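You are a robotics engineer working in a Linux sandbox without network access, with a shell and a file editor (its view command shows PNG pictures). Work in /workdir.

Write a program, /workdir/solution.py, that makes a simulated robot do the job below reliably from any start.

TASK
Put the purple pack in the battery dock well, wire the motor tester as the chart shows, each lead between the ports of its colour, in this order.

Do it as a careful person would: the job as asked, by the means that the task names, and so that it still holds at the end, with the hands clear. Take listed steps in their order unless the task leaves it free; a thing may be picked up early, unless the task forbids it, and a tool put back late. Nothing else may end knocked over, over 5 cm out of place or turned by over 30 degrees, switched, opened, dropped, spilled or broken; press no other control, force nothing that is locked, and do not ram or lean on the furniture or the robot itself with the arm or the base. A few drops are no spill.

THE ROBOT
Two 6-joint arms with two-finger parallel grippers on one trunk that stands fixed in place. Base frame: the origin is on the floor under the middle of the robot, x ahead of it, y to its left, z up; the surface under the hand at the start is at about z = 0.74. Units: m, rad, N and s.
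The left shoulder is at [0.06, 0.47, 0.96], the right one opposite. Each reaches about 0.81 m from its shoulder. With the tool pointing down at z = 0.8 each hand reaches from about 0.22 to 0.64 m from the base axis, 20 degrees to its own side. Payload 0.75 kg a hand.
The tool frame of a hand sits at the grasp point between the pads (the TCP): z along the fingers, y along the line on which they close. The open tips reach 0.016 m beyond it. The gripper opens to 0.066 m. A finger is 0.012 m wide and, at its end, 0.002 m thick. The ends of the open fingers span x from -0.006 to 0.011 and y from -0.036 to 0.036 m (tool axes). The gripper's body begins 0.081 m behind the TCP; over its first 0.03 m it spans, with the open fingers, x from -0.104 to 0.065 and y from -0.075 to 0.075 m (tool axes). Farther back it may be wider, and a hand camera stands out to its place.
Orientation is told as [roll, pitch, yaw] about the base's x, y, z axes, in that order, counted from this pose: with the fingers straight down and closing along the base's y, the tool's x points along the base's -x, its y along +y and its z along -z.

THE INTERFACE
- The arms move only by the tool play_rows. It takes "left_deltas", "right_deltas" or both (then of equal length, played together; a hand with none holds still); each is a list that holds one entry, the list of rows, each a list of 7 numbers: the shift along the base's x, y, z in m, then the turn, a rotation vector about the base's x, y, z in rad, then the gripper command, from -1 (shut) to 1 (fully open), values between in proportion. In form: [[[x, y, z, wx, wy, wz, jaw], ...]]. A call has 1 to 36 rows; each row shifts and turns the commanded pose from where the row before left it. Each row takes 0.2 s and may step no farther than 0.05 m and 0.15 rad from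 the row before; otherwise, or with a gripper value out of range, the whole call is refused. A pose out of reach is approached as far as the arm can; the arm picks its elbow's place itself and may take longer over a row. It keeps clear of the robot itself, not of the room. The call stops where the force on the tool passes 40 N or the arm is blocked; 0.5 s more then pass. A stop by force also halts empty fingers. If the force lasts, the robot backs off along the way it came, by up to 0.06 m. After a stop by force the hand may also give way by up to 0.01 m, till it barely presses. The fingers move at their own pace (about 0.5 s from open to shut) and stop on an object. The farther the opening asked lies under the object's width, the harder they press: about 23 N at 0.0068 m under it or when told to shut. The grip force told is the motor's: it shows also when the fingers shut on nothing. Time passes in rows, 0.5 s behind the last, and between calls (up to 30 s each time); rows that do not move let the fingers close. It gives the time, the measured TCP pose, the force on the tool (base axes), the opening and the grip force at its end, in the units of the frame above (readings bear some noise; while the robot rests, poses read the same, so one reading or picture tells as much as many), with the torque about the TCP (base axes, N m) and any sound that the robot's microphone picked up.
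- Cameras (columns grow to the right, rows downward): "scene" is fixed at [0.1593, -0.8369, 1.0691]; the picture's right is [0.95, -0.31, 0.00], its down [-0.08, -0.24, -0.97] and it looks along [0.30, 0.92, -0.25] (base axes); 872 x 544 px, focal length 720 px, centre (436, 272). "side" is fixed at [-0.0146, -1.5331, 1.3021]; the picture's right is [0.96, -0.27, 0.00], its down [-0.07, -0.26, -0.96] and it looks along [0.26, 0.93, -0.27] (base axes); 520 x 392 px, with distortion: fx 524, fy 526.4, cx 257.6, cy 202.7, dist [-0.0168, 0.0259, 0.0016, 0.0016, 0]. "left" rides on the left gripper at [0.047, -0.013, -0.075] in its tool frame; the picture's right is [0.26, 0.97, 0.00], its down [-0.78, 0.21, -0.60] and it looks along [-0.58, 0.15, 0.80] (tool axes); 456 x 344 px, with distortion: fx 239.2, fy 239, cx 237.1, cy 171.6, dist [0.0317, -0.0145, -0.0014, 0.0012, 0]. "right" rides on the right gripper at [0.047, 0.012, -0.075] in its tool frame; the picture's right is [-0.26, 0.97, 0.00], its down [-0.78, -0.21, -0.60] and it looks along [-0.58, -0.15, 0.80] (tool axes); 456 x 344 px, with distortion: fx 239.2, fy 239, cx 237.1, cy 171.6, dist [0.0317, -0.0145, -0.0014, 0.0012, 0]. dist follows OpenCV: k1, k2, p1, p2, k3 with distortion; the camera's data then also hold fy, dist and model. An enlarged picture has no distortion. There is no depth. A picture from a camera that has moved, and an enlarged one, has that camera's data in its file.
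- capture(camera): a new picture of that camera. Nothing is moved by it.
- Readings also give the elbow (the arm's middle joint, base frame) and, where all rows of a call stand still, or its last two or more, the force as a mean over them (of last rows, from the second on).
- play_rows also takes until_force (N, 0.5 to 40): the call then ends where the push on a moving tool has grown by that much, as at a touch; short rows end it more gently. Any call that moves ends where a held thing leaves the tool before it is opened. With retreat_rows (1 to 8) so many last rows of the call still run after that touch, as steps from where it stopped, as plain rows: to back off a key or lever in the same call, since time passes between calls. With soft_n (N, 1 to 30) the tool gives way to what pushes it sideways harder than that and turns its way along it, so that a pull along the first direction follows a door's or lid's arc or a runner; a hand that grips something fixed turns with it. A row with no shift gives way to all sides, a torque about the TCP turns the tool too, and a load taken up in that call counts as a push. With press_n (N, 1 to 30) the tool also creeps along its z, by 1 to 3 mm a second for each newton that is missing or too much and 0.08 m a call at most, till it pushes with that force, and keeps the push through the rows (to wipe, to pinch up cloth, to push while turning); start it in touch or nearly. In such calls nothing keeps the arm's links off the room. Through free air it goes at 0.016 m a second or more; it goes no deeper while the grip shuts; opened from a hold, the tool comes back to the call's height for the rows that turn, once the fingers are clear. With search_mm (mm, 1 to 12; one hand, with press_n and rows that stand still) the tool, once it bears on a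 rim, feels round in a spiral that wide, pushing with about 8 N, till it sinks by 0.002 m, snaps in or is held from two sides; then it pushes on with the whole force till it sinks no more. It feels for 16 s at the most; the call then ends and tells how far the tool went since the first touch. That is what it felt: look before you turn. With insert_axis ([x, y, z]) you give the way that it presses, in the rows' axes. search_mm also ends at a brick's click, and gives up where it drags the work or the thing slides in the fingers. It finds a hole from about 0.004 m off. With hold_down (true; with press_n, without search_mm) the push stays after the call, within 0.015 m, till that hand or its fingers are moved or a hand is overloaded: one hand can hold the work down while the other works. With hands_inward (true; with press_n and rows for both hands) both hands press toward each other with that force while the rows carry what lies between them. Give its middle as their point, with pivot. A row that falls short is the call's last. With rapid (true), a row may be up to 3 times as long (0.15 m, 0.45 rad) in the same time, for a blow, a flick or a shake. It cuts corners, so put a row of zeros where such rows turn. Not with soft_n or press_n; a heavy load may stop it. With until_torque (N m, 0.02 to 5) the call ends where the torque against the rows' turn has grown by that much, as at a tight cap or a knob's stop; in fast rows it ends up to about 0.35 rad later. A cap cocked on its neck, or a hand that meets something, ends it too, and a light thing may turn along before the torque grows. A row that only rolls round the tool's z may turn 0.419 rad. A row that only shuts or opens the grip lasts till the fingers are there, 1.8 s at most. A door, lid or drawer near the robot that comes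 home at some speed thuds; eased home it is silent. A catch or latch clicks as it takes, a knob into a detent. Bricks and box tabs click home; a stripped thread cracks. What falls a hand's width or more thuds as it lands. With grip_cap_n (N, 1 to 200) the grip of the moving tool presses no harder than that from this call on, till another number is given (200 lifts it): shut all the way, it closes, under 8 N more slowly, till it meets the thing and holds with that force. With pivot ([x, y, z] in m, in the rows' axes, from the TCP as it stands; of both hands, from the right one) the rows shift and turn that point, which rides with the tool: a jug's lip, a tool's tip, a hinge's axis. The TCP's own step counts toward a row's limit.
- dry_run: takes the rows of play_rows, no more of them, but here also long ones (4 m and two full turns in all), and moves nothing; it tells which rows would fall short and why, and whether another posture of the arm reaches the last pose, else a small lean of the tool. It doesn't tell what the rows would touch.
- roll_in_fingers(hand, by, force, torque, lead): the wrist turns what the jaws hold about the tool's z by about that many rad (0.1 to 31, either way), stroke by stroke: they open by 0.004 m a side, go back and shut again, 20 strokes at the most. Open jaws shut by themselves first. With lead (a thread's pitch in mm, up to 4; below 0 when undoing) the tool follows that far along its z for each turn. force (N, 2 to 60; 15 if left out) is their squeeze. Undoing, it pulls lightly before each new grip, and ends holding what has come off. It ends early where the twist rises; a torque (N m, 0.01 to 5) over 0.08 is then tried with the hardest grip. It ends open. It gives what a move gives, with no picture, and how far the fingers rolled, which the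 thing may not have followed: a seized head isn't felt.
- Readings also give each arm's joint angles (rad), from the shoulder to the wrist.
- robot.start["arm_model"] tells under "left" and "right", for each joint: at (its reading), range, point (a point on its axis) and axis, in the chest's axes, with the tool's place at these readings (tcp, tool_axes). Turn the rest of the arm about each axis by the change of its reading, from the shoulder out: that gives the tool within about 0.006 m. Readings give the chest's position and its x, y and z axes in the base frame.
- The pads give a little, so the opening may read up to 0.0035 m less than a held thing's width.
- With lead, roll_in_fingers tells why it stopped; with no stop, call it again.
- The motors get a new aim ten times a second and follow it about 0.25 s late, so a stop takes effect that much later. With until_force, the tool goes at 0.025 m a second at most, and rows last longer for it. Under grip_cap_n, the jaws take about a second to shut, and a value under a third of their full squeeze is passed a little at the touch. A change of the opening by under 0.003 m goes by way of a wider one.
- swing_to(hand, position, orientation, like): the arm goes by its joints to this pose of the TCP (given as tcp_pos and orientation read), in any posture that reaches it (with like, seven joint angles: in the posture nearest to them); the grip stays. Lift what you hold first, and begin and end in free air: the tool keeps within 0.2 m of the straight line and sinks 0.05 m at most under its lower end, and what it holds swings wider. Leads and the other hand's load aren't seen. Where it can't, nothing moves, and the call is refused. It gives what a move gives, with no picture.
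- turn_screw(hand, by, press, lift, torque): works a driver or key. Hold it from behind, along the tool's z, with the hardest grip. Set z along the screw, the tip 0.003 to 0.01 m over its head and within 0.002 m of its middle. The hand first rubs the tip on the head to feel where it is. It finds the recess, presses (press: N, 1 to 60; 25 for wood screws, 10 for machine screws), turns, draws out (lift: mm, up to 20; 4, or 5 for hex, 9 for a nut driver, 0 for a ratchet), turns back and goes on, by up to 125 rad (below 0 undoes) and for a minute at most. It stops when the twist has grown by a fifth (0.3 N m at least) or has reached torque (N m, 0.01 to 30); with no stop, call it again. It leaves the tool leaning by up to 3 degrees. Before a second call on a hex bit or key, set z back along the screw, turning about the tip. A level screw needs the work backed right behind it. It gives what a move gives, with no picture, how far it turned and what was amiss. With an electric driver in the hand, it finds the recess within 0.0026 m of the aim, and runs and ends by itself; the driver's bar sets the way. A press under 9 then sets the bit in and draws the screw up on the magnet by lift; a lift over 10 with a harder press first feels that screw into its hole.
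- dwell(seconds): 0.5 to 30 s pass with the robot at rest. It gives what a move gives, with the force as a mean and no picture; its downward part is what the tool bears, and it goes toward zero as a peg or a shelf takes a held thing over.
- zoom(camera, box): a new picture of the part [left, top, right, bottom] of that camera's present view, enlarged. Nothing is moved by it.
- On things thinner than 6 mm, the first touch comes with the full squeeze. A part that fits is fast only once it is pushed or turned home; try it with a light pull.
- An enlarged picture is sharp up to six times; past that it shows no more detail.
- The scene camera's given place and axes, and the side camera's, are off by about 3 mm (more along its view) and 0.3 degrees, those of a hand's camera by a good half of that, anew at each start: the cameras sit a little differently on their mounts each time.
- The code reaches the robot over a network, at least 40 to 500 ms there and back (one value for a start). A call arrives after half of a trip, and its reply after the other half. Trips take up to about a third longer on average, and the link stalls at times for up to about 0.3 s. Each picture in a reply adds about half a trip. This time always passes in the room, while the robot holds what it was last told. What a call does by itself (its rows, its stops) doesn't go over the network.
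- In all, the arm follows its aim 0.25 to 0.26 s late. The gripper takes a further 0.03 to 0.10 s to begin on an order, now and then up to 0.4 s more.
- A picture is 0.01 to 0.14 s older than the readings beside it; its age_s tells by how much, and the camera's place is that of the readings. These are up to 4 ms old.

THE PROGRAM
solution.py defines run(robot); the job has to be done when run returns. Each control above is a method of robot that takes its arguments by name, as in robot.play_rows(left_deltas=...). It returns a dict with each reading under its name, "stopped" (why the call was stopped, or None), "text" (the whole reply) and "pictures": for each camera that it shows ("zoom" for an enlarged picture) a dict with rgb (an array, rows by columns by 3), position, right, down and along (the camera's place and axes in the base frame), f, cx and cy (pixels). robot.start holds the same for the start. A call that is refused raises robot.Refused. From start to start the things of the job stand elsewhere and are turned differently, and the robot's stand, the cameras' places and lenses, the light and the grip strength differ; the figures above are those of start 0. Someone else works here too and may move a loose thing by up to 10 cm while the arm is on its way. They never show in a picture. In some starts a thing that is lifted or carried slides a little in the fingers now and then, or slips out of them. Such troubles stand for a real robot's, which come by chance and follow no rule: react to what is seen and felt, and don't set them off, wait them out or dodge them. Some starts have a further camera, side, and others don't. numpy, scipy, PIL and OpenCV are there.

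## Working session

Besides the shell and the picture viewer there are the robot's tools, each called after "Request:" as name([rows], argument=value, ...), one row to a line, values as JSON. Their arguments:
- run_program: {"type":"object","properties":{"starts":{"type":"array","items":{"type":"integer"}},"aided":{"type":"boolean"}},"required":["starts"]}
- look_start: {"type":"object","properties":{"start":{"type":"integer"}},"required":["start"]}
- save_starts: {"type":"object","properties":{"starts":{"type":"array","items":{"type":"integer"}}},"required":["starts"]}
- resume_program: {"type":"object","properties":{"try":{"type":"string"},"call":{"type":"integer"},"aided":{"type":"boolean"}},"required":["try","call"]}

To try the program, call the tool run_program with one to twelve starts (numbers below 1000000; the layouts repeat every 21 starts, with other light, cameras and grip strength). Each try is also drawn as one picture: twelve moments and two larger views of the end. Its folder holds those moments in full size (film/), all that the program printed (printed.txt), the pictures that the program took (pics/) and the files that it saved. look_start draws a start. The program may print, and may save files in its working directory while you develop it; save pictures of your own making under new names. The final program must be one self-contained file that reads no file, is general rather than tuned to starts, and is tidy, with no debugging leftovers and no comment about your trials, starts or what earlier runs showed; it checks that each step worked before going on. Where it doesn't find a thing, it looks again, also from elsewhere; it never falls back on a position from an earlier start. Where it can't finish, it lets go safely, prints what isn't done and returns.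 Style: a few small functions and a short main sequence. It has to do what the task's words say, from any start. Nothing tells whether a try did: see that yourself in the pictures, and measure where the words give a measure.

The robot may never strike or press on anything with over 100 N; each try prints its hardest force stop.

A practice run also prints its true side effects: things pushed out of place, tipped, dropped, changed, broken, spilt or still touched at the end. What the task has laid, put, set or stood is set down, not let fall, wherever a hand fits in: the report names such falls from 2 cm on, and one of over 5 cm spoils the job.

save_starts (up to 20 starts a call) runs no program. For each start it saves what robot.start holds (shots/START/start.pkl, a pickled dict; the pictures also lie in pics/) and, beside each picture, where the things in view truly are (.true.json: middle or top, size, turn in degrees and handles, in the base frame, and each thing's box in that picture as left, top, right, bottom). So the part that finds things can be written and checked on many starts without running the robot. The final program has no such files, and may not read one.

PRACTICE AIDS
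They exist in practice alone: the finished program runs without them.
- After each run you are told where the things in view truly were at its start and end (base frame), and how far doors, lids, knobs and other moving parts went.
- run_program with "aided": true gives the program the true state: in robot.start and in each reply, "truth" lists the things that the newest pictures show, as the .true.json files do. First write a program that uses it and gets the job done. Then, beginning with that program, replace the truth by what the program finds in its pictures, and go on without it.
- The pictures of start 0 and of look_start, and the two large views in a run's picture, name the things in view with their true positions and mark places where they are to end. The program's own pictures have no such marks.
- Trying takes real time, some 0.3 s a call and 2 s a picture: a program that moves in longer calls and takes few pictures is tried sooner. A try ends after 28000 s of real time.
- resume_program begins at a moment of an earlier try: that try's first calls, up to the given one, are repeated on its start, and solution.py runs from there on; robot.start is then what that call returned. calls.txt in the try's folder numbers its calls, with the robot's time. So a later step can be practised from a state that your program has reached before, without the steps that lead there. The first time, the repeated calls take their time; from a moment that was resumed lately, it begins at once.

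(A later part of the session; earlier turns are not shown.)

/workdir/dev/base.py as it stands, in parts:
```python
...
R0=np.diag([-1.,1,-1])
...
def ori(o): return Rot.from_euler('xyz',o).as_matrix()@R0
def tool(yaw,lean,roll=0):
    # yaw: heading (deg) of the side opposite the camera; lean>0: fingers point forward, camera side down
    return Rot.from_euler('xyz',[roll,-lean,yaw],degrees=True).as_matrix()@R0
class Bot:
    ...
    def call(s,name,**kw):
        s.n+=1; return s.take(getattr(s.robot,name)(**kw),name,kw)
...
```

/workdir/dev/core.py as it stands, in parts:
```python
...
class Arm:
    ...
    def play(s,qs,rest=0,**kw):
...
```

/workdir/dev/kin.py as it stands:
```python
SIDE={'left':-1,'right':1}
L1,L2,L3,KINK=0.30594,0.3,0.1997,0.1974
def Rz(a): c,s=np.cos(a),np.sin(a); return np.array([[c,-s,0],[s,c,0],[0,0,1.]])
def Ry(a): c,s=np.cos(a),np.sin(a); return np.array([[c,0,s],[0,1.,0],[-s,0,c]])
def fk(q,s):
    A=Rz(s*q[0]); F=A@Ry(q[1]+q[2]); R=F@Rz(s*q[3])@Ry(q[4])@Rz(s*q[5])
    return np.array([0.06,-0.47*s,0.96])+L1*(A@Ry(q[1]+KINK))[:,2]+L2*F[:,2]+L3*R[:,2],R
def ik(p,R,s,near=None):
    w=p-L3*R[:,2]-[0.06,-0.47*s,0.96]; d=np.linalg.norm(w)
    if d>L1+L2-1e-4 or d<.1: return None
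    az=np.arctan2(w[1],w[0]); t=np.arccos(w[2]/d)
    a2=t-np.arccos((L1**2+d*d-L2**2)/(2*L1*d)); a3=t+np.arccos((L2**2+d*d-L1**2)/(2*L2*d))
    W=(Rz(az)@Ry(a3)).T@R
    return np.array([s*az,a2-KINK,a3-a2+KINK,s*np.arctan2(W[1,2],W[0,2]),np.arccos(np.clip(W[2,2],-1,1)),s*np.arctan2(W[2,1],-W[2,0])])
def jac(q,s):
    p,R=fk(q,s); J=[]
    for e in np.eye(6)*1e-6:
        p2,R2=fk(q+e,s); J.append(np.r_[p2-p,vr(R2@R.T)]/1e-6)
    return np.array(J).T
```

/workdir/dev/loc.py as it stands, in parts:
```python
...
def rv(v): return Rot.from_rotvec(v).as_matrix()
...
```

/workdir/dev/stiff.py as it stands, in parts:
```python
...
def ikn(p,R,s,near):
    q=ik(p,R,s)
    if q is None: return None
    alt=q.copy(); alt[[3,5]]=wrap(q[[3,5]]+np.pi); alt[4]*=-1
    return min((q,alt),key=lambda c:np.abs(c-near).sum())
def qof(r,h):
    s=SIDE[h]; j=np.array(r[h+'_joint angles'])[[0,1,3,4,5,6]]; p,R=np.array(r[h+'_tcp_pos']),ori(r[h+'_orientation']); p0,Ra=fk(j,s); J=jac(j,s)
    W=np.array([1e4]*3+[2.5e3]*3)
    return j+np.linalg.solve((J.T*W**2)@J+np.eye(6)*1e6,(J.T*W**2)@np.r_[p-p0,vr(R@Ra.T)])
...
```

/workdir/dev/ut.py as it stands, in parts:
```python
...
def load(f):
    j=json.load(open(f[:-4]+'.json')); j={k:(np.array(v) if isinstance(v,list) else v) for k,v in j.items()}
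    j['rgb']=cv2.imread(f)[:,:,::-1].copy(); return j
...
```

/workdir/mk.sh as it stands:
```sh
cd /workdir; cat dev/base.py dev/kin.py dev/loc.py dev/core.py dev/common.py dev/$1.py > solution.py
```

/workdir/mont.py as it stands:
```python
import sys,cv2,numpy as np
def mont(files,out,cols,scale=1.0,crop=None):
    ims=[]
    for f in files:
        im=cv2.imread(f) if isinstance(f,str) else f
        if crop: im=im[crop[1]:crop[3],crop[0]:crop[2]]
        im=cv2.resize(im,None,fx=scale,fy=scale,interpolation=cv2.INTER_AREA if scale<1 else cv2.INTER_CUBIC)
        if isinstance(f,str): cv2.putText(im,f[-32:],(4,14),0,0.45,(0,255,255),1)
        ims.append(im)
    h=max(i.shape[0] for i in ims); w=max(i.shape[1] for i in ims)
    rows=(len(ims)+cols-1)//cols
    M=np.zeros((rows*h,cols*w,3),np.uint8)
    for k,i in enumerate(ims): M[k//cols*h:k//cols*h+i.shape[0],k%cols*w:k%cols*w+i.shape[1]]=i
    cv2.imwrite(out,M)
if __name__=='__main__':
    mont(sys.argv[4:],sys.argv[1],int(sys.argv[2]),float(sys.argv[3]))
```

```bash
cd /workdir; cat > dev/stiff2.py <<'E'
exec(open('/workdir/dev/stiff.py').read().split("if __name__")[0])
from scipy.optimize import least_squares
import glob
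def segs(d,h):
    log=pickle.load(open(d+'/log.pkl','rb')); s=SIDE[h]; p,R=np.array(log[0][h+'_tcp_pos']),ori(log[0][h+'_orientation']); out=[[]]; last=qof(log[0],h); known=[False]
    for e in log[1:]:
        reset=False
        if e['call']=='swing_to' and e['kw']['hand']==h: p,R=np.array(e['kw']['position']),ori(e['kw']['orientation']); out.append([]); known.append(True)
        elif e['call']=='play_rows' and h+'_deltas' in e['kw']:
            for r in e['kw'][h+'_deltas'][0]: p=p+r[:3]; R=rv(r[3:6])@R
            if e['stopped'] or 'press_n' in e['kw'] or any('reach' in k for k in e):
                p,R=np.array(e[h+'_tcp_pos']),ori(e[h+'_orientation']); out.append([]); known.append(False); last=qof(e,h); continue
        else: continue
        q=qof(e,h); out[-1].append((e['n'],q,p,R,q-last,np.array(e[h+'_contact_force']),np.array(e[h+'_wrist_torque']),s,d)); last=q
    return [(o,k) for o,k in zip(out,known) if len(o)>(0 if k else 3)]
S=[x for d in sorted(glob.glob('/workdir/runs/*')) if os.path.exists(d+'/log.pkl') for h in SIDE for x in segs(d,h)]
print(len(S),sum(len(o) for o,k in S))
def feats(q):
    a2,a3=q[1]+KINK,q[1]+q[2]; F=Ry(a3); z=(F@Rz(q[3])@Ry(q[4]))[:,2]
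    # gravity levers: upper arm, forearm, hand
    t4=np.cross(z,[0,0,-1])@F[:,2]; t5=np.cross(z,[0,0,-1])@(F@Rz(q[3]))[:,1]
    return np.sin(a2),np.sin(a3),z[0],t4,t5
def model(x,q,dq):
    s2,s3,hz,t4,t5=feats(q); g=np.array([0,x[0]*s2+x[1]*s3+x[2]*hz,x[3]*s3+x[4]*hz,x[5]*t4,x[6]*t5,0])
    fr=x[7:13]+np.array([0,x[13]*abs(g[1]),x[14]*abs(g[2]),0,0,0])
    return g,fr
def res(x,show=False):
    out=[]; k=15
    for o,known in S:
        off=np.zeros(6)
        if not known: off=x[k:k+6]/1e3; k+=6
        for n,q,p,R,dq,F,M,s,d in o:
            c=ikn(p+off[:3],R@rv(off[3:]),s,q)
            if c is None: out.append(np.zeros(6)); continue
            e=(c-q)*1e3; g,fr=model(x,q,dq); ok=(np.abs(dq)>.01)*(np.linalg.norm(F)<9)*(abs(q[4])>.3)
            out.append((e-g-fr*np.sign(dq))*ok)
            if show: print(d[-10:],n,q.round(2),(e-g).round(0),(dq*1e3).round(0),F)
    return np.concatenate(out)
x0=np.r_[np.zeros(7),6,8,8,3,4,6,0,0,np.zeros(6*sum(not k for o,k in S))]; x0[:4]=-5
r=least_squares(res,x0,loss='soft_l1',f_scale=1.5,max_nfev=15); print(r.x[:15].round(2)); print(r.x[15:].reshape(-1,6).round(1)); e=r.fun.reshape(-1,6); print([np.median(np.abs(c[c!=0])).round(2) for c in e.T])
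if len(sys.argv)>1: res(r.x,True)
E
time python3 dev/stiff2.py 1 > /tmp/o.txt; head -24 /tmp/o.txt; grep 006_ /tmp/o.txt
```

```text
11 186
[-16.1  -11.47  -1.07  -7.3   -2.83  -0.25  -2.93   4.59   6.4    4.27   3.77   2.98   5.96   0.3    0.71]
[[  0.3  -1.3   7.3  13.2 -12.1  -0.7]
 [ -1.   -0.1   7.7 -17.3 -10.1  -0.7]
 [  2.   -4.3   9.    3.6 -17.7   1.1]
 [  6.3  24.4  36.4  27.5  14.1  -2.4]
 [  0.2   0.    6.1  -0.8  -6.4  -5.9]
 [  0.4  -0.3  11.6 -25.  -13.5   0. ]
 [  0.6  -1.    8.1  14.6 -15.2   0.2]
 [  0.4  -0.4   8.6  14.4 -13.7   1.6]
 [ -4.4   5.8   6.8   3.8  -2.8   1.3]]
[np.float64(1.77), np.float64(2.0), np.float64(3.46), np.float64(3.2), np.float64(3.46), np.float64(3.07)]
03_start12 1 [ 0.57 -0.41  2.16  0.    1.39  0.56] [ -2. -10.  10.   3.   8.  -3.] [-141. -552.  548.   -1.   -6. -140.] [ 2.2 -1.8  1.1]
03_start12 7 [ 0.96  0.42  1.9  -0.65  0.46  1.23] [ 5. 12. -8. -6. -5.  7.] [ 397.  825. -265. -655. -931.  661.] [-3.4  2.6  1. ]
03_start12 9 [ 0.78  0.52  1.51  0.04  1.25 -0.11] [-3. 13. -8. -0.  5. -6.] [ -182.   101.  -387.   691.   790. -1335.] [-4.2  2.1 -0.3]
03_start12 11 [ 0.77  0.65  1.21  0.04  1.22 -0.61] [ -3.  15. -10.   0.   1.  -7.] [ -12.  127. -299.    5.  -30. -499.] [-4.9  2.2  1.2]
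03_start12 13 [ 0.53  0.46  1.57  0.47  0.84 -1.02] [  2. -14.  13.   9.  -7.   0.] [-235. -184.  356.  424. -385. -408.] [ 5.  -2.8 -0.6]
03_start12 15 [ 0.66  0.45  1.72  0.1   0.18 -0.13] [  3.  12.   6. -17.  -5.  17.] [ 123.  -10.  147. -366. -660.  884.] [0.  1.3 1.5]
03_start12 17 [ 0.67  0.81  0.9   0.02  1.61 -0.06] [  2.  22. -21.   2.  19.   4.] [  13.  362. -822.  -78. 1435.   70.] [-6.7  4.8 -0.9]
03_start12 19 [ 0.44  0.24  2.22  1.45  0.3  -1.73] [ -5. -12.   8.   3.  -3.  11.] [ -232.  -575.  1324.  1431. -1311. -1664.] [ 3.1 -1.9 -2.3]
03_start12 21 [ 0.63  0.59  1.39 -0.06  1.16 -0.93] [  3.  16. -12.  -9.   9.  -6.] [  192.   352.  -826. -1516.   859.   795.] [-3.2  3.1  0.3]
03_start12 23 [ 0.68  0.76  1.09 -0.41  1.53 -0.93] [  6.  15.  -6. -13.   6.  -5.] [  45.  170. -306. -343.  370.    1.] [-5.8  4.4  0.1]
03_start12 25 [ 0.62  0.46  1.52 -0.02  1.14 -0.45] [ -7. -16.  16.   7.  -9.   3.] [ -54. -304.  431.  391. -389.  476.] [ 4.3 -3.4 -0.3]
03_start12 27 [ 0.59  0.3   2.13  1.8   0.35 -2.15] [-7.  7. 11. 12.  3. -5.] [  -26.  -151.   615.  1821.  -792. -1700.] [ 0.7 -1.3  2.1]
006_start0 1 [ 0.53 -0.26  1.64 -0.    1.76  0.52] [ -5. -13.  17.  -1.  -1.  -3.] [-212. -517.  219.   -4.  269. -213.] [ 2.2 -1.6  2.3]
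006_start0 3 [0.84 0.45 1.33 0.06 1.44 0.66] [  4.  14. -13.   2.   1.   6.] [ 314.  709. -308.   60. -313.  133.] [-3.8  5.  -1.7]
006_start0 5 [ 0.86  0.58  1.48 -0.33  1.41 -0.63] [ 6. 13.  9. -8. -2. -8.] [   17.   126.   146.  -394.   -31. -1284.] [-0.2 -0.4  1.6]
006_start0 7 [ 0.99  0.56  1.5  -0.73  0.83  1.39] [  8. -13.   7.  -9.  -0.  10.] [ 137.  -15.   28. -399. -581. 2014.] [ 3.1 -5.  -2.3]
006_start0 9 [ 0.73  0.39  1.83  0.33  0.43 -0.63] [ -6. -13.  10.   7.  -1. -11.] [ -261.  -171.   329.  1068.  -401. -2020.] [ 3.8 -3.8 -1.2]
006_start0 11 [0.68 0.36 1.78 0.13 1.05 1.11] [-7. -8. -9.  4.  2. -2.] [ -49.  -28.  -51. -209.  624. 1744.] [-0.3  1.1 -2.2]
006_start0 13 [ 0.71  0.6   1.63 -0.18  1.04 -0.58] [ 9. 11. -5. -5. -5. -6.] [   23.   239.  -149.  -301.   -10. -1686.] [-4.5  4.1  0.5]
006_start0 15 [ 0.71  0.65  1.65 -0.18  0.97 -0.57] [ 7. 14.  9. -4. -3. 10.] [  2.  47.  17.  -6. -74.   7.] [ 1.8 -0.8  2.4]
006_start0 16 [ 0.71  0.67  1.65 -0.18  0.96 -0.56] [-5. 10.  7. -3. -3.  6.] [ -0.  20.   2.  -1. -12.   8.] [-0.9  0.4  0.5]
006_start0 18 [ 0.71  0.67  1.65 -0.18  0.95 -0.56] [ -3.  13. -10.  -7.  -7.  -3.] [-3.  6. -2.  3. -8. -4.] [-6.7  3.8  4.1]
006_start0 19 [ 0.7   0.68  1.65 -0.18  0.95 -0.57] [-3. 12. -6. -5. -6. -2.] [-1.  1. -4. -2. -1. -1.] [-5.1  3.4  3.6]
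006_start0 22 [ 0.71  0.52  1.62 -0.17  1.13 -0.59] [ -2. -12. -12.   0.   7.  -7.] [   1. -158.  -22.    8.  180.  -21.] [ 0.  -0.1 -2.5]
006_start0 23 [ 0.77  0.62  1.47 -0.13  0.98  0.8 ] [  6.  15. -14.   3.   2.   9.] [  69.  100. -155.   44. -145. 1387.] [-3.6  4.5  0.4]
006_start0 24 [ 0.72  0.74  1.32 -0.12  1.01  0.75] [ -4.  16. -16.   3.   4.  -5.] [ -58.  121. -150.    9.   30.  -53.] [-5.2  3.8  0.8]
006_start0 26 [ 0.72  0.76  1.31 -0.12  0.99  0.75] [ 7. 11.  6. -2. -4. -6.] [  4.  19.  -5.  -2. -22.   0.] [-1.3  1.4  1.4]
006_start0 28 [ 0.72  0.76  1.34 -0.13  0.97  0.75] [-8. 15.  7.  1.  2. -5.] [  0.   2.  21.  -3. -20.  -1.] [1.3 0.1 1.9]
006_start0 30 [ 0.72  0.77  1.32 -0.12  0.98  0.75] [-7. 13. -7.  4. -3.  5.] [ -2.  11. -13.   7.   5.   2.] [-5.   4.2  1. ]
006_start0 32 [ 0.72  0.77  1.32 -0.12  0.97  0.75] [ -7.  16.  10.  -8. -20.   3.] [-0.  0. -0.  1. -2.  3.] [-2.4  0.8  7.9]
006_start0 34 [ 0.72  0.77  1.33 -0.13  0.96  0.75] [-10.  25.   6.  -4. -23.  -9.] [  3.   0.   6.  -9. -13.  -2.] [-7.9  2.6 15.3]
006_start0 36 [ 0.72  0.78  1.32 -0.12  0.95  0.75] [-22.  28.  -7.  -3. -26.   4.] [-2. 11. -6.  8. -6. -0.] [-12.4   7.1  12.6]
006_start0 38 [ 0.72  0.76  1.39 -0.13  0.91  0.77] [  6. -16.  11.  -2.  -2.   3.] [  1. -22.  64. -15. -45.  23.] [ 5.3 -4.4 -2.4]
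006_start0 39 [ 0.75  0.63  1.37 -0.12  1.07  0.77] [  4. -16.  -5.   5.  -2.  -9.] [  25. -130.  -16.   12.  161.   -4.] [-0.1  0.6 -2.6]
006_start0 42 [ 0.75  0.57  1.97  0.41 -0.44 -0.29] [-13.  15.  34.  -4.  -5.  -6.] [ -52.   59.  113.  -17. -447. -171.] [ 1.5 -1.4  2. ]
006_start0 44 [ 0.76  0.59  1.97  0.41 -0.44 -0.3 ] [ 1. 15. 18. -2. -3. -2.] [  2.  12.  -8.   6.  -8. -15.] [-3.   3.7  2.7]
006_start0 45 [ 0.76  0.6   1.96  0.4  -0.45 -0.29] [ 1. 14. 18. -3. -5.  9.] [  1.   9.  -4. -18.  -3.  14.] [-3.4  2.6  3.1]
006_start0 46 [ 0.76  0.6   1.96  0.4  -0.46 -0.28] [ 0. 12. 21.  5.  2.  5.] [  1.   8.  -3.  -1. -13.   8.] [-2.   2.5  1.8]
006_start0 47 [ 0.76  0.61  1.96  0.41 -0.45 -0.3 ] [-13.  12.  36. -14.   3.   6.] [  1.   2.   1.  12.  10. -15.] [ 1.2 -0.1  1. ]
006_start0 50 [ 0.76  0.61  1.96  0.36 -0.47 -0.26] [-13.  14.  35.   7.   1.  -2.] [ -2.   6.   1. -45. -17.  39.] [ 0.7 -1.3  2.1]
006_start0 51 [ 0.76  0.62  1.96  0.39 -0.46 -0.28] [-11.  15.  20.   7.   4.  -8.] [ -2.   5.  -1.  28.   5. -22.] [-4.1  3.7  3.4]
006_start0 53 [ 0.76  0.62  1.96  0.37 -0.48 -0.26] [ 1. 16. 20.  6.  1. -0.] [ -0.   9.  -2. -17. -15.  19.] [-5.4  6.7  5.9]
006_start0 54 [ 0.76  0.63  1.96  0.39 -0.48 -0.26] [ 1. 17. 21. -7.  5.  2.] [ 2.  9. -3. 12. -5. -1.] [-4.6  5.3  6.5]
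006_start0 56 [ 0.76  0.64  1.95  0.37 -0.48 -0.26] [  3.  23.  22. -10.   2.   7.] [ -3.   5.  -2. -21.   0.   2.] [-7.3  9.   9.1]
006_start0 57 [ 0.76  0.64  1.95  0.37 -0.5  -0.25] [ 16.  31.  21. -14.   7.  14.] [  2.   5.  -0.   1. -14.   5.] [-7.5  9.7 14.1]
006_start0 58 [ 0.75  0.65  1.95  0.34 -0.51 -0.22] [20. 41. 20.  3. 17. -1.] [ -4.   8.  -4. -27. -10.  29.] [-9.  11.6 18.2]
real	0m44.765s
user	0m46.139s
sys	0m0.117s
```

```bash
cd /workdir; cat > dev/e5.py <<'E'
def swing(b,a,q):
    p,R=fk(q,a.s); o=Rot.from_matrix(R@R0.T).as_euler('xyz')
    t=b.r['t']; b.call('swing_to',hand=a.name,position=list(map(float,p)),orientation=list(map(float,o)),like=[float(v) for v in (q[0],q[1],0,*q[2:])]); a.cmd=q.copy(); print('swing %.1f s'%(b.r['t']-t),((a.q()-q)*1e3).round(1))
def run(robot):
    b=Bot(robot); a=Arm(b,'left'); a.jaw=-1; rec=[]
    def to(q,tag):
        a.play([q]); rec.append((tag,a.cmd.copy(),a.q(),b.r['left_contact_force'],b.r['left_wrist_torque'],b.r['chest axes'],b.r['stopped']))
    for p,R in (([.3,.3,.95],tool(0,0)),([.45,.1,.85],tool(0,0)),([.58,.02,.86],tool(0,47)),([.5,.2,.86],tool(-40,55)),([.45,.3,.86],tool(10,45)),([.3,.2,.8],tool(-90,-20)),([.35,-.1,.82],tool(-90,40))):
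        q=ikn(np.array(p),R,-1,a.q()); swing(b,a,q)
        for k in (.035,0,-.035,0): to(q+k*np.array([1,-1,1,1,1,1]),'free')
    for p,R in (([.44,.33,.757],tool(0,0)),([.40,.02,.757],tool(-10,40))):
        p=np.array(p); q=ikn(p+[0,0,.06],R,-1,a.q()); swing(b,a,q)
        for z in (.03,.012,.008,.004,0,-.004,-.008): q=ikn(p+[0,0,z],R,-1,q); to(q,'press')
        for j in range(6):
            for k in (.015,.03,0,-.02,0): to(q+np.eye(6)[j]*k*(.5 if j in(1,2) else 1),'j%d'%j)
        for z in (-.004,0,.004,.008,.012,.03,.06): q=ikn(p+[0,0,z],R,-1,q); to(q,'lift')
    pickle.dump(rec,open('rec.pkl','wb'))
E
sh mk.sh e5
```

```text
(no output)
```

Request:
run_program(starts=[0], aided=true)

```text
start 0: the program ran to its end; ended at 119 s after 125 calls; force stops 4, the hardest at 43 N; side effects: none; picture: runs/007_start0/film.png
truly, at the start (base frame, m): purple pack middle [0.51, -0.28, 0.752], turned 152.0 degrees; battery dock well top [0.542, -0.152, 0.744], turned -90.0 degrees; blue lead middle [0.432, 0.115, 0.743]; blue plug middle [0.402, 0.228, 0.746], turned 13.0 degrees; blue plug middle [0.456, 0.001, 0.746], turned -166.0 degrees; yellow lead middle [0.445, -0.235, 0.743]; yellow plug middle [0.468, -0.121, 0.746], turned -13.0 degrees; yellow plug middle [0.415, -0.348, 0.746], turned 167.0 degrees; orange lead middle [0.442, 0.239, 0.743]; orange plug middle [0.436, 0.355, 0.746], turned 1.0 degrees; orange plug middle [0.446, 0.122, 0.746], turned -175.0 degrees; white lead middle [0.388, -0.059, 0.743]; white plug middle [0.381, 0.055, 0.744], turned 2.0 degrees; white plug middle [0.389, -0.173, 0.744], turned -178.0 degrees; red lead middle [0.298, 0.144, 0.743]; red plug middle [0.288, 0.258, 0.746], turned 3.0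 degrees
truly, at the end (base frame, m): purple pack middle [0.51, -0.28, 0.752], turned 152.0 degrees; battery dock well top [0.542, -0.152, 0.744], turned -90.0 degrees; blue lead middle [0.432, 0.115, 0.743]; blue plug middle [0.402, 0.228, 0.746], turned 13.0 degrees; blue plug middle [0.456, 0.001, 0.746], turned -166.0 degrees; yellow lead middle [0.445, -0.235, 0.743]; yellow plug middle [0.468, -0.121, 0.746], turned -13.0 degrees; yellow plug middle [0.415, -0.348, 0.746], turned 167.0 degrees; orange lead middle [0.439, 0.241, 0.743]; orange plug middle [0.428, 0.356, 0.749], turned 12.0 degrees; orange plug middle [0.446, 0.124, 0.746], turned -174.0 degrees; white lead middle [0.388, -0.059, 0.743]; white plug middle [0.381, 0.055, 0.744], turned 2.0 degrees; white plug middle [0.389, -0.173, 0.744], turned -178.0 degrees; red lead middle [0.298, 0.144, 0.743]; red plug middle [0.288, 0.258, 0.746], turned 3.0 degrees
  0.2  4.9 -3.3 -9.8]
swing 1.9 s [-2.1  9.2 15.2 13.   3.5 -9.1]
88 {'stops so far': '1, the hardest at 42 N', 'stopped in row 1 (left hand)': 'the force on the tool passed its limit at 42 N (the readings are from after the stop); the commanded pose is now the measured one'}
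89 {'stops so far': '2, the hardest at 43 N', 'stopped in row 1 (left hand)': 'the force on the tool passed its limit at 43 N (the readings are from after the stop); the commanded pose is now the measured one'}
90 {'stops so far': '3, the hardest at 43 N', 'stopped in row 1 (left hand)': 'the force on the tool passed its limit at 42 N (the readings are from after the stop); the commanded pose is now the measured one'}
91 {'stops so far': '4, the hardest at 43 N', 'stopped in row 1 (left hand)': 'the force on the tool passed its limit at 40 N (the readings are from after the stop); the commanded pose is now the measured one'}
92 {'stops so far': '4, the hardest at 43 N'}
93 {'stops so far': '4, the hardest at 43 N'}
94 {'stops so far': '4, the hardest at 43 N'}
95 {'stops so far': '4, the hardest at 43 N'}
96 {'stops so far': '4, the hardest at 43 N'}
97 {'stops so far': '4, the hardest at 43 N'}
98 {'stops so far': '4, the hardest at 43 N'}
99 {'stops so far': '4, the hardest at 43 N'}
100 {'stops so far': '4, the hardest at 43 N'}
101 {'stops so far': '4, the hardest at 43 N'}
102 {'stops so far': '4, the hardest at 43 N'}
103 {'stops so far': '4, the hardest at 43 N'}
104 {'stops so far': '4, the hardest at 43 N'}
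105 {'stops so far': '4, the hardest at 43 N'}
106 {'stops so far': '4, the hardest at 43 N'}
107 {'stops so far': '4, the hardest at 43 N'}
108 {'stops so far': '4, the hardest at 43 N'}
109 {'stops so far': '4, the hardest at 43 N'}
110 {'stops so far': '4, the hardest at 43 N'}
111 {'stops so far': '4, the hardest at 43 N'}
112 {'stops so far': '4, the hardest at 43 N'}
113 {'stops so far': '4, the hardest at 43 N'}
114 {'stops so far': '4, the hardest at 43 N'}
115 {'stops so far': '4, the hardest at 43 N'}
116 {'stops so far': '4, the hardest at 43 N'}
117 {'stops so far': '4, the hardest at 43 N'}
118 {'stops so far': '4, the hardest at 43 N'}
119 {'stops so far': '4, the hardest at 43 N'}
120 {'stops so far': '4, the hardest at 43 N'}
121 {'stops so far': '4, the hardest at 43 N'}
122 {'stops so far': '4, the hardest at 43 N'}
123 {'stops so far': '4, the hardest at 43 N'}
124 {'stops so far': '4, the hardest at 43 N'}
125 {'stops so far': '4, the hardest at 43 N'}
```

```bash
cd /workdir; grep swing runs/007_start0/printed.txt | tr '\n' ' '; python3 - <<'E'
import sys; sys.path.insert(0,'dev')
from ut import *
exec(open('/workdir/dev/base.py').read()); exec(open('/workdir/dev/kin.py').read())
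rec=pickle.load(open('runs/007_start0/rec.pkl','rb')); last=rec[0][2]
for tag,c,q,F,M,ax,st in rec[:90]:
    J=jac(q,-1)
    print(tag,q.round(2) if tag=='free' else (fk(q,-1)[0]*1e3).round(1),'e',((c-q)*1e3).round(0).astype(int),'dq',((q-last)*1e3).round(0).astype(int),F,M,'S' if st else ''); last=q
E
```

```text
swing 1.6 s [ 6.  22.4 -3.8  0.3  5.5  2.7] swing 2.0 s [-4.3  8.6 21.6 -3.2 -2.4 -5.5] swing 1.7 s [-5.6 11.9 17.6 14.6  6.8 -7.5] swing 2.4 s [  7.3  28.5  -2.2  15.8  10.1 -17.6] swing 2.0 s [ -5.2  23.8  -3.6  17.2  -3.4 -17.2] swing 2.7 s [-4.9  6.9 14.3 -0.9 -1.6  3.5] swing 1.9 s [ -5.9  11.8  15.5 -12.1   9.3  12.3] swing 1.9 s [ 2.7 28.2  0.2  4.9 -3.3 -9.8] swing 1.9 s [-2.1  9.2 15.2 13.   3.5 -9.1] free [ 0.65 -0.16  2.14  0.03  1.21  0.65] e [  6 -20   1   3   4   4] dq [0 0 0 0 0 0] [3.8, -1.0, 0.5] [-0.01, -0.09, -0.04] 
free [ 0.62 -0.14  2.13  0.    1.17  0.62] e [ -6  -1 -22  -2   0  -3] dq [-23  16 -12 -30 -31 -28] [-3.6, 1.9, -0.5] [0.01, 0.06, 0.07] 
free [ 0.59 -0.1   2.1  -0.04  1.14  0.59] e [ -7  -1 -23   1   1  -8] dq [-34  35 -34 -38 -36 -30] [-3.9, 1.9, 0.4] [0.04, 0.09, 0.08] 
free [ 0.61 -0.12  2.11 -0.01  1.17  0.62] e [  3 -21   0   6   5   1] dq [ 25 -16  12  30  31  26] [4.2, -1.8, -0.9] [0.06, -0.04, -0.03] 
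free [0.79 0.76 1.13 0.03 1.31 0.79] e [  1 -38   3   5   2   3] dq [ 180  883 -973   36  142  176] [5.1, -6.2, -1.2] [0.02, -0.1, -0.07] 
free [0.76 0.77 1.12 0.   1.28 0.77] e [ -3 -11 -14  -3  -4  -7] dq [-31   8 -18 -27 -28 -25] [-5.2, 4.4, 0.2] [0.0, 0.03, 0.09] 
free [ 0.73  0.8   1.08 -0.04  1.25  0.73] e [ -3  -9 -17   3  -3  -7] dq [-35  33 -32 -41 -36 -35] [-4.8, 5.2, 0.5] [-0.04, 0.02, 0.03] 
free [ 0.76  0.8   1.1  -0.    1.28  0.75] e [  2 -39   1   2   1   5] dq [29 -6 16 35 30 23] [6.1, -6.5, -1.0] [0.0, -0.08, -0.07] 
free [ 0.91  1.07  0.75 -0.74  0.97  1.24] e [  1 -43  -7   5   7   1] dq [ 155  267 -350 -740 -311  491] [6.6, -8.3, -3.0] [0.01, -0.06, -0.06] 
free [ 0.88  1.07  0.73 -0.76  0.94  1.21] e [ -1 -12 -17 -12  -6   1] dq [-33   4 -24 -17 -22 -36] [-6.0, 8.0, 1.0] [-0.02, 0.06, 0.11] 
free [ 0.84  1.11  0.69 -0.8   0.91  1.17] e [  0 -15 -14  -9  -3   3] dq [-36  38 -39 -38 -38 -36] [-2.6, 3.8, 1.3] [0.03, 0.08, 0.01] 
free [ 0.87  1.1   0.71 -0.77  0.93  1.21] e [  3 -44  -4   2   6   4] dq [32 -6 25 25 26 34] [7.1, -9.2, -2.2] [0.06, -0.07, -0.05] 
free [ 0.51  0.4   2.12 -0.52 -0.31  0.42] e [  5 -29   3   0  -1  11] dq [ -362  -706  1404   259 -1237  -783] [3.5, -1.1, -2.7] [0.0, -0.08, -0.04] 
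free [ 0.48  0.41  2.1  -0.56 -0.33  0.41] e [ -2  -5 -17   9  -9 -11] dq [-28  11 -15 -44 -27 -13] [-3.6, 1.4, 2.1] [0.05, 0.04, 0.05] 
free [ 0.45  0.44  2.07 -0.57 -0.38  0.36] e [ -5  -7 -21 -14  -1   2] dq [-32  37 -31 -12 -43 -48] [-3.3, 1.1, 1.8] [-0.01, 0.08, 0.1] 
free [ 0.48  0.43  2.08 -0.56 -0.34  0.39] e [  6 -30   3  10  -1   4] dq [ 24 -12  10  11  35  33] [3.9, -0.8, -2.7] [0.02, -0.09, -0.04] 
free [ 0.69  0.23  2.26 -1.41  0.59  2.11] e [  5 -24   3  -1   4   5] dq [ 213 -197  176 -848  928 1719] [4.0, -1.6, -1.8] [0.01, 0.01, -0.09] 
free [ 0.67  0.25  2.24 -1.44  0.56  2.1 ] e [ -8  -8 -14   0  -4 -14] dq [-22  19 -18 -35 -27 -16] [-3.1, 2.4, 0.7] [-0.01, 0.0, 0.11] 
free [ 0.63  0.28  2.21 -1.47  0.52  2.05] e [ -6  -4 -17 -13  -1   1] dq [-37  31 -33 -22 -38 -50] [-1.6, 1.7, 1.6] [-0.04, 0.0, 0.13] 
free [ 0.65  0.27  2.22 -1.43  0.55  2.06] e [  8 -27   8 -13   8  22] dq [ 21 -12  10  35  27  14] [3.8, -2.2, -2.8] [-0.02, 0.0, -0.09] 
free [ 0.98  0.49  1.86 -0.19  1.14 -0.46] e [  5 -27   3   3   4   7] dq [  333   222  -359  1240   593 -2522] [3.0, -3.4, -2.3] [-0.07, -0.03, -0.1] 
free [ 0.96  0.51  1.84 -0.22  1.11 -0.48] e [ -2  -5 -17  -6  -1  -5] dq [-29  12 -15 -25 -30 -24] [-2.2, 3.5, 1.7] [0.0, 0.03, 0.05] 
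free [ 0.92  0.54  1.81 -0.26  1.08 -0.51] e [ -5  -6 -18  -1  -3  -9] dq [-31  36 -34 -40 -33 -31] [-3.1, 3.9, 2.1] [0.0, 0.05, 0.05] 
free [ 0.95  0.53  1.82 -0.22  1.11 -0.49] e [  5 -28   2   0   4   6] dq [ 25 -13  15  33  28  20] [3.3, -3.1, -2.5] [-0.05, -0.04, -0.09] 
free [ 1.02  0.85  1.26  0.73  0.61 -1.05] e [  2 -37  -7   2   7  13] dq [  74  315 -564  954 -497 -561] [2.6, -6.1, -2.7] [0.04, -0.14, 0.02] 
free [ 0.99  0.85  1.24  0.7   0.58 -1.07] e [ -2  -8 -24  -4  -3  -3] dq [-32   6 -18 -29 -25 -19] [-4.0, 6.2, 1.9] [0.03, 0.12, 0.03] 
free [ 0.96  0.89  1.21  0.67  0.55 -1.11] e [ -1  -9 -23  -4  -1   0] dq [-36  36 -36 -35 -37 -38] [-4.0, 6.1, 1.1] [-0.04, 0.03, 0.07] 
free [ 0.99  0.88  1.22  0.7   0.57 -1.09] e [  2 -41  -2   2   7  12] dq [33 -2 14 29 27 23] [3.0, -6.4, -2.5] [0.02, -0.11, -0.03] 
press [438.4 329.3 785.3] e [-3 -5  1 -2 -4  6] dq [-632 -398  648 -694  219 1436] [0.7, -0.4, 1.5] [0.0, 0.01, -0.04] 
press [437.6 329.7 766.6] e [-2 -5 -2 -2 -3  7] dq [  0  43   6   1 -48  -1] [0.7, -0.5, 2.2] [0.05, 0.03, -0.02] 
press [437.5 329.9 762.8] e [-2 -4 -2 -2 -3  7] dq [  0   9   1   0 -10   0] [0.9, -0.3, 0.8] [0.02, 0.05, -0.05] 
press [438.1 329.2 760.2] e [-2 -1 -2 -3 -2  5] dq [  1   6   0   1 -11   2] [-1.1, -0.2, 7.0] [0.01, 0.08, -0.02] 
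press [438.6 328.9 759.5] e [-2  7 -2 -4 -7  6] dq [ 0  2  0  1 -5 -1] [-2.9, 1.3, 13.2] [0.06, 0.1, 0.0] 
press [440.8 328.  758.8] e [-2 15 -1 -5 -6  4] dq [  0   3  -2   1 -10   1] [-3.5, -0.1, 17.2] [0.04, 0.13, -0.05] 
press [441.4 327.4 756.9] e [-3 20 -1 -5 -8  6] dq [ 1  5  0  1 -8 -2] [-3.9, -0.2, 21.1] [0.02, 0.17, 0.0] 
j0 [441.4 327.3 756.6] e [12 19  0 -5 -7  3] dq [0 1 0 0 0 3] [-3.2, 3.2, 20.6] [0.07, 0.24, 0.05] 
j0 [441.4 327.2 756.6] e [25 19  0 -2 -7  2] dq [ 1  0  0 -3  0  1] [-2.7, 5.4, 20.9] [0.06, 0.14, 0.03] 
j0 [441.3 327.3 756.6] e [-5 19 -1 -2 -8  4] dq [ 0  0  0  0  1 -2] [-2.7, 1.2, 20.3] [0.04, 0.17, -0.02] 
j0 [441.3 327.5 756.5] e [-22  19  -1  -8  -7   4] dq [-3  0  0  6 -1  0] [-7.2, -1.0, 20.3] [-0.02, 0.09, 0.01] 
j0 [441.3 327.4 756.5] e [-4 19 -1 -2 -7 -1] dq [ 2  0  0 -6  0  5] [-5.2, 0.3, 21.4] [-0.06, 0.15, -0.03] 
j1 [441.3 327.4 756.4] e [-4 26  0 -2 -8 -1] dq [0 1 0 0 0 0] [-6.2, 1.4, 23.2] [0.04, 0.11, 0.06] 
j1 [441.3 327.4 756.4] e [-4 33  0 -3 -8  0] dq [ 0  0  0  1  1 -1] [-7.2, 2.6, 26.9] [0.02, 0.04, 0.05] 
j1 [441.3 327.5 756.6] e [ -4  18   2  -3 -12   1] dq [ 0  0 -2  1  3 -1] [-3.9, 1.3, 20.8] [0.07, 0.21, 0.03] 
j1 [441.3 327.5 756.8] e [ -4   8   2  -4 -12   1] dq [0 0 0 0 1 0] [-4.6, 1.5, 17.2] [-0.01, 0.04, 0.05] 
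j1 [441.3 327.5 756.7] e [ -4  18   2  -4 -12   1] dq [0 0 0 0 0 0] [-5.3, 1.0, 20.0] [0.01, 0.07, 0.04] 
j2 [441.2 327.4 756.6] e [ -4  18   9  -4 -11   2] dq [ 0  0  1  1 -1  0] [-4.1, 0.1, 22.7] [0.01, 0.06, 0.05] 
j2 [441.1 327.4 756.6] e [-3 21 11 -6 -2  5] dq [-1 -3  6  2 -9 -4] [0.8, -0.6, 23.1] [0.04, 0.21, 0.04] 
j2 [441.1 327.5 756.7] e [-3 20 -1 -6 -8  6] dq [ 0  1 -3 -1  6 -1] [-5.2, 2.0, 19.9] [0.03, 0.05, 0.06] 
j2 [441.3 327.5 756.5] e [ -3  17  -6  -5 -15   4] dq [ 0  3 -5 -1  7  1] [-10.8, 3.0, 22.6] [0.03, 0.12, 0.05] 
j2 [441.3 327.5 756.5] e [ -3  17   4  -6 -15   5] dq [0 0 0 0 0 0] [-4.9, 1.6, 22.4] [0.08, 0.29, 0.05] 
j3 [441.2 327.6 756.5] e [  0  17   4   1 -15   2] dq [-3  0  0  9  1  2] [-5.5, 3.2, 20.9] [0.02, 0.06, -0.03] 
j3 [441.2 327.6 756.5] e [  4  16   4   4 -16   5] dq [-4  0  0 12  1 -2] [-5.5, 3.6, 21.6] [0.04, 0.05, 0.02] 
j3 [441.3 327.4 756.4] e [ -2  17   3  -7 -13   1] dq [  6  -1   1 -19  -3   3] [-4.0, -0.5, 21.0] [-0.01, 0.36, -0.01] 
j3 [441.2 327.3 756.5] e [ -8  17   3 -10 -13   0] dq [  6   0   0 -17   0   1] [-6.0, -1.0, 22.6] [-0.07, 0.17, 0.08] 
j3 [441.2 327.4 756.6] e [ -4  17   4  -2 -15   1] dq [-4  1 -1 12  2 -1] [-6.5, 2.3, 20.8] [-0.04, 0.1, 0.01] 
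j4 [441.2 327.4 756.6] e [-4 17  4 -2  0  3] dq [ 0  0  0  0  0 -2] [-3.3, 1.0, 20.1] [0.0, 0.06, 0.05] 
j4 [441.  327.4 756.8] e [-4 16  7 -5  8  3] dq [-1  1 -3  2  7  0] [0.1, -0.9, 14.9] [-0.07, -0.05, 0.02] 
j4 [441.4 327.4 756.3] e [ -3  16   5  -5 -16   6] dq [ 0  0  2  1 -6 -3] [-3.6, 0.9, 22.5] [0.06, 0.31, 0.04] 
j4 [441.7 327.3 756. ] e [ -3  17   1  -5 -28   6] dq [ 0 -1  4  0 -8  0] [-9.2, 1.6, 28.2] [0.15, 0.42, -0.09] 
j4 [441.2 327.4 756.1] e [-3 17  1 -7 -9  6] dq [ 0 -1  1  1  1  0] [-5.8, 1.9, 23.7] [-0.02, 0.09, -0.05] 
j5 [441.2 327.3 756.2] e [-5 17  1 -2 -9  0] dq [ 2  0  0 -5  0 22] [-6.0, 1.8, 24.0] [-0.06, 0.15, -0.02] 
j5 [441.3 327.3 756.2] e [-5 17  1 -1 -9  7] dq [ 0  0  0  0 -1  7] [-5.4, 1.2, 22.6] [0.01, 0.08, -0.1] 
j5 [441.3 327.2 756.3] e [-5 18  1 -1 -9 -6] dq [  0   0   0   0   0 -17] [-6.3, 1.9, 21.8] [-0.02, 0.07, 0.08] 
j5 [441.2 327.2 756.3] e [-5 18  0 -2 -9 -4] dq [  0   0   0   1   0 -22] [-5.5, 1.5, 21.7] [0.07, 0.1, 0.05] 
j5 [441.1 327.2 756.3] e [ -4  17   1  -4 -11  10] dq [ 0  0 -1  2  2  6] [-4.7, 2.1, 21.8] [0.01, 0.09, -0.07] 
lift [441.  327.  756.8] e [-5  9  2 -3 -2  9] dq [ 1 -1  0  0  1  1] [-2.7, 0.3, 15.6] [0.01, 0.02, -0.05] 
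lift [440.9 327.  757.3] e [-5 -1  3 -4  4  8] dq [ 0 -1 -1  1  3  1] [2.2, -1.4, 9.7] [0.0, -0.03, -0.07] 
lift [440.  327.5 757.8] e [ -5 -10   4  -3   6   8] dq [ 0 -1 -1 -1  8  1] [2.5, -2.0, 5.1] [-0.04, -0.12, -0.02] 
lift [438.2 328.1 758. ] e [ -5 -19   4  -4   6   9] dq [ 0 -1  0  1 10 -1] [3.5, -1.5, 1.4] [-0.01, -0.08, 0.0] 
lift [435.8 329.1 758.7] e [ -4 -27   3  -3   2   9] dq [ 0 -2  0 -1 14  0] [4.2, -1.9, -1.6] [-0.05, -0.04, 0.01] 
lift [434.3 329.8 774.9] e [ -4 -30   0  -4   1  10] dq [  0 -40   0   0  47   0] [2.8, -0.6, -2.5] [-0.05, -0.06, -0.02] 
lift [430.8 331.2 801.9] e [ -4 -31 -13  -3   3  10] dq [  0 -66  -1   0  78   0] [-1.4, -0.5, -2.1] [-0.04, -0.01, -0.01] 
press [397.   27.3 776.9] e [  2  -9 -15  -9  -2   7] dq [ 749  326 -337 -994 -204 1341] [-2.3, 3.8, 2.6] [0.09, 0.01, 0.03] 
press [397.1  27.9 760.4] e [  2  -5 -18  -7  -2   8] dq [  0  37  -3 -41 -18  47] [-3.9, 6.5, 4.9] [0.09, 0.03, 0.03] 
press [397.4  27.1 760.5] e [  1   2 -18  -7  -7   7] dq [ 1  2 -2 -9  1 12] [-6.3, 8.6, 10.3] [0.04, 0.11, -0.04] 
press [397.6  26.8 760.4] e [ -1   9 -19  -5 -12   8] dq [  2   2   0 -10   2  10] [-9.1, 12.2, 16.0] [0.14, 0.16, -0.03] 
press [397.9  26.7 760.1] e [ -2  17 -21  -5 -18   8] dq [ 1  2 -1 -9  3 11] [-12.7, 15.8, 22.1] [0.2, 0.24, -0.08] 
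press [397.9  26.6 760.1] e [ -4  24 -22  -6 -27   9] dq [ 2  2 -1 -8  5 10] [-17.9, 21.0, 28.1] [0.27, 0.3, -0.02] 
press [397.5  26.8 760.3] e [  0 -19  -8   0   2   0] dq [ 2  0  0 -1  5  6] [-1.2, 0.1, 3.6] [-0.01, 0.02, -0.01] S
j0 [397.4  26.5 760.3] e [  0 -19  -8   0   2   0] dq [ 2  2  0 -9  4  1] [-2.3, 0.8, 3.5] [0.01, 0.03, 0.05] S
j0 [397.4  25.9 760.3] e [  0 -19  -8   0   2   0] dq [ 2  2 -5  2  5 -2] [-2.6, 1.2, 4.0] [0.03, 0.04, 0.05] S
j0 [397.9  23.9 760.4] e [  0 -19  -8   0   2   0] dq [  0   1  -1 -10  -8  10] [-2.5, 0.7, 1.8] [0.0, 0.04, 0.02] S
j0 [398.4  23.5 760.1] e [-28  27 -19   6 -30   4] dq [-1  1  0 -2 -5  0] [-18.8, 18.9, 29.0] [0.33, 0.22, 0.01] 
j0 [398.   23.4 760.4] e [ -9  27 -17   2 -33   6] dq [ 1  0 -2  4  4 -2] [0.8, 2.1, 2.9] [0.01, 0.0, 0.07] 
j1 [392.7  17.7 760.8] e [-22  35 -17  12 -26  -1] dq [ 13   0   1 -10  -7   7] [0.7, 0.3, 1.0] [0.0, 0.05, 0.02] 
j1 [392.3  17.6 760.3] e [-23  41 -18  16 -28  -3] dq [ 2  1  0 -5  1  3] [0.6, -1.1, 3.0] [-0.04, 0.05, 0.01] 
j1 [392.1  17.7 760.3] e [-23  26 -16   8 -29   7] dq [  0   0  -2   9   2 -10] [1.6, -1.3, 0.4] [0.01, -0.07, -0.03] 
j1 [392.1  18.  760.4] e [-23  16 -16   7 -31   3] dq [0 0 0 1 2 4] [1.8, -2.0, -1.7] [0.02, 0.02, -0.08] 
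j1 [391.7  17.8 760.4] e [-24  27 -17   9 -30   6] dq [ 1 -1  1 -1 -1 -3] [1.1, -2.2, 1.4] [0.06, -0.01, 0.03] 
j2 [391.5  17.9 760.4] e [-24  27 -10   8 -30   9] dq [ 0  0  1  0  0 -4] [2.1, -2.3, 1.4] [-0.01, -0.1, 0.01] 
```

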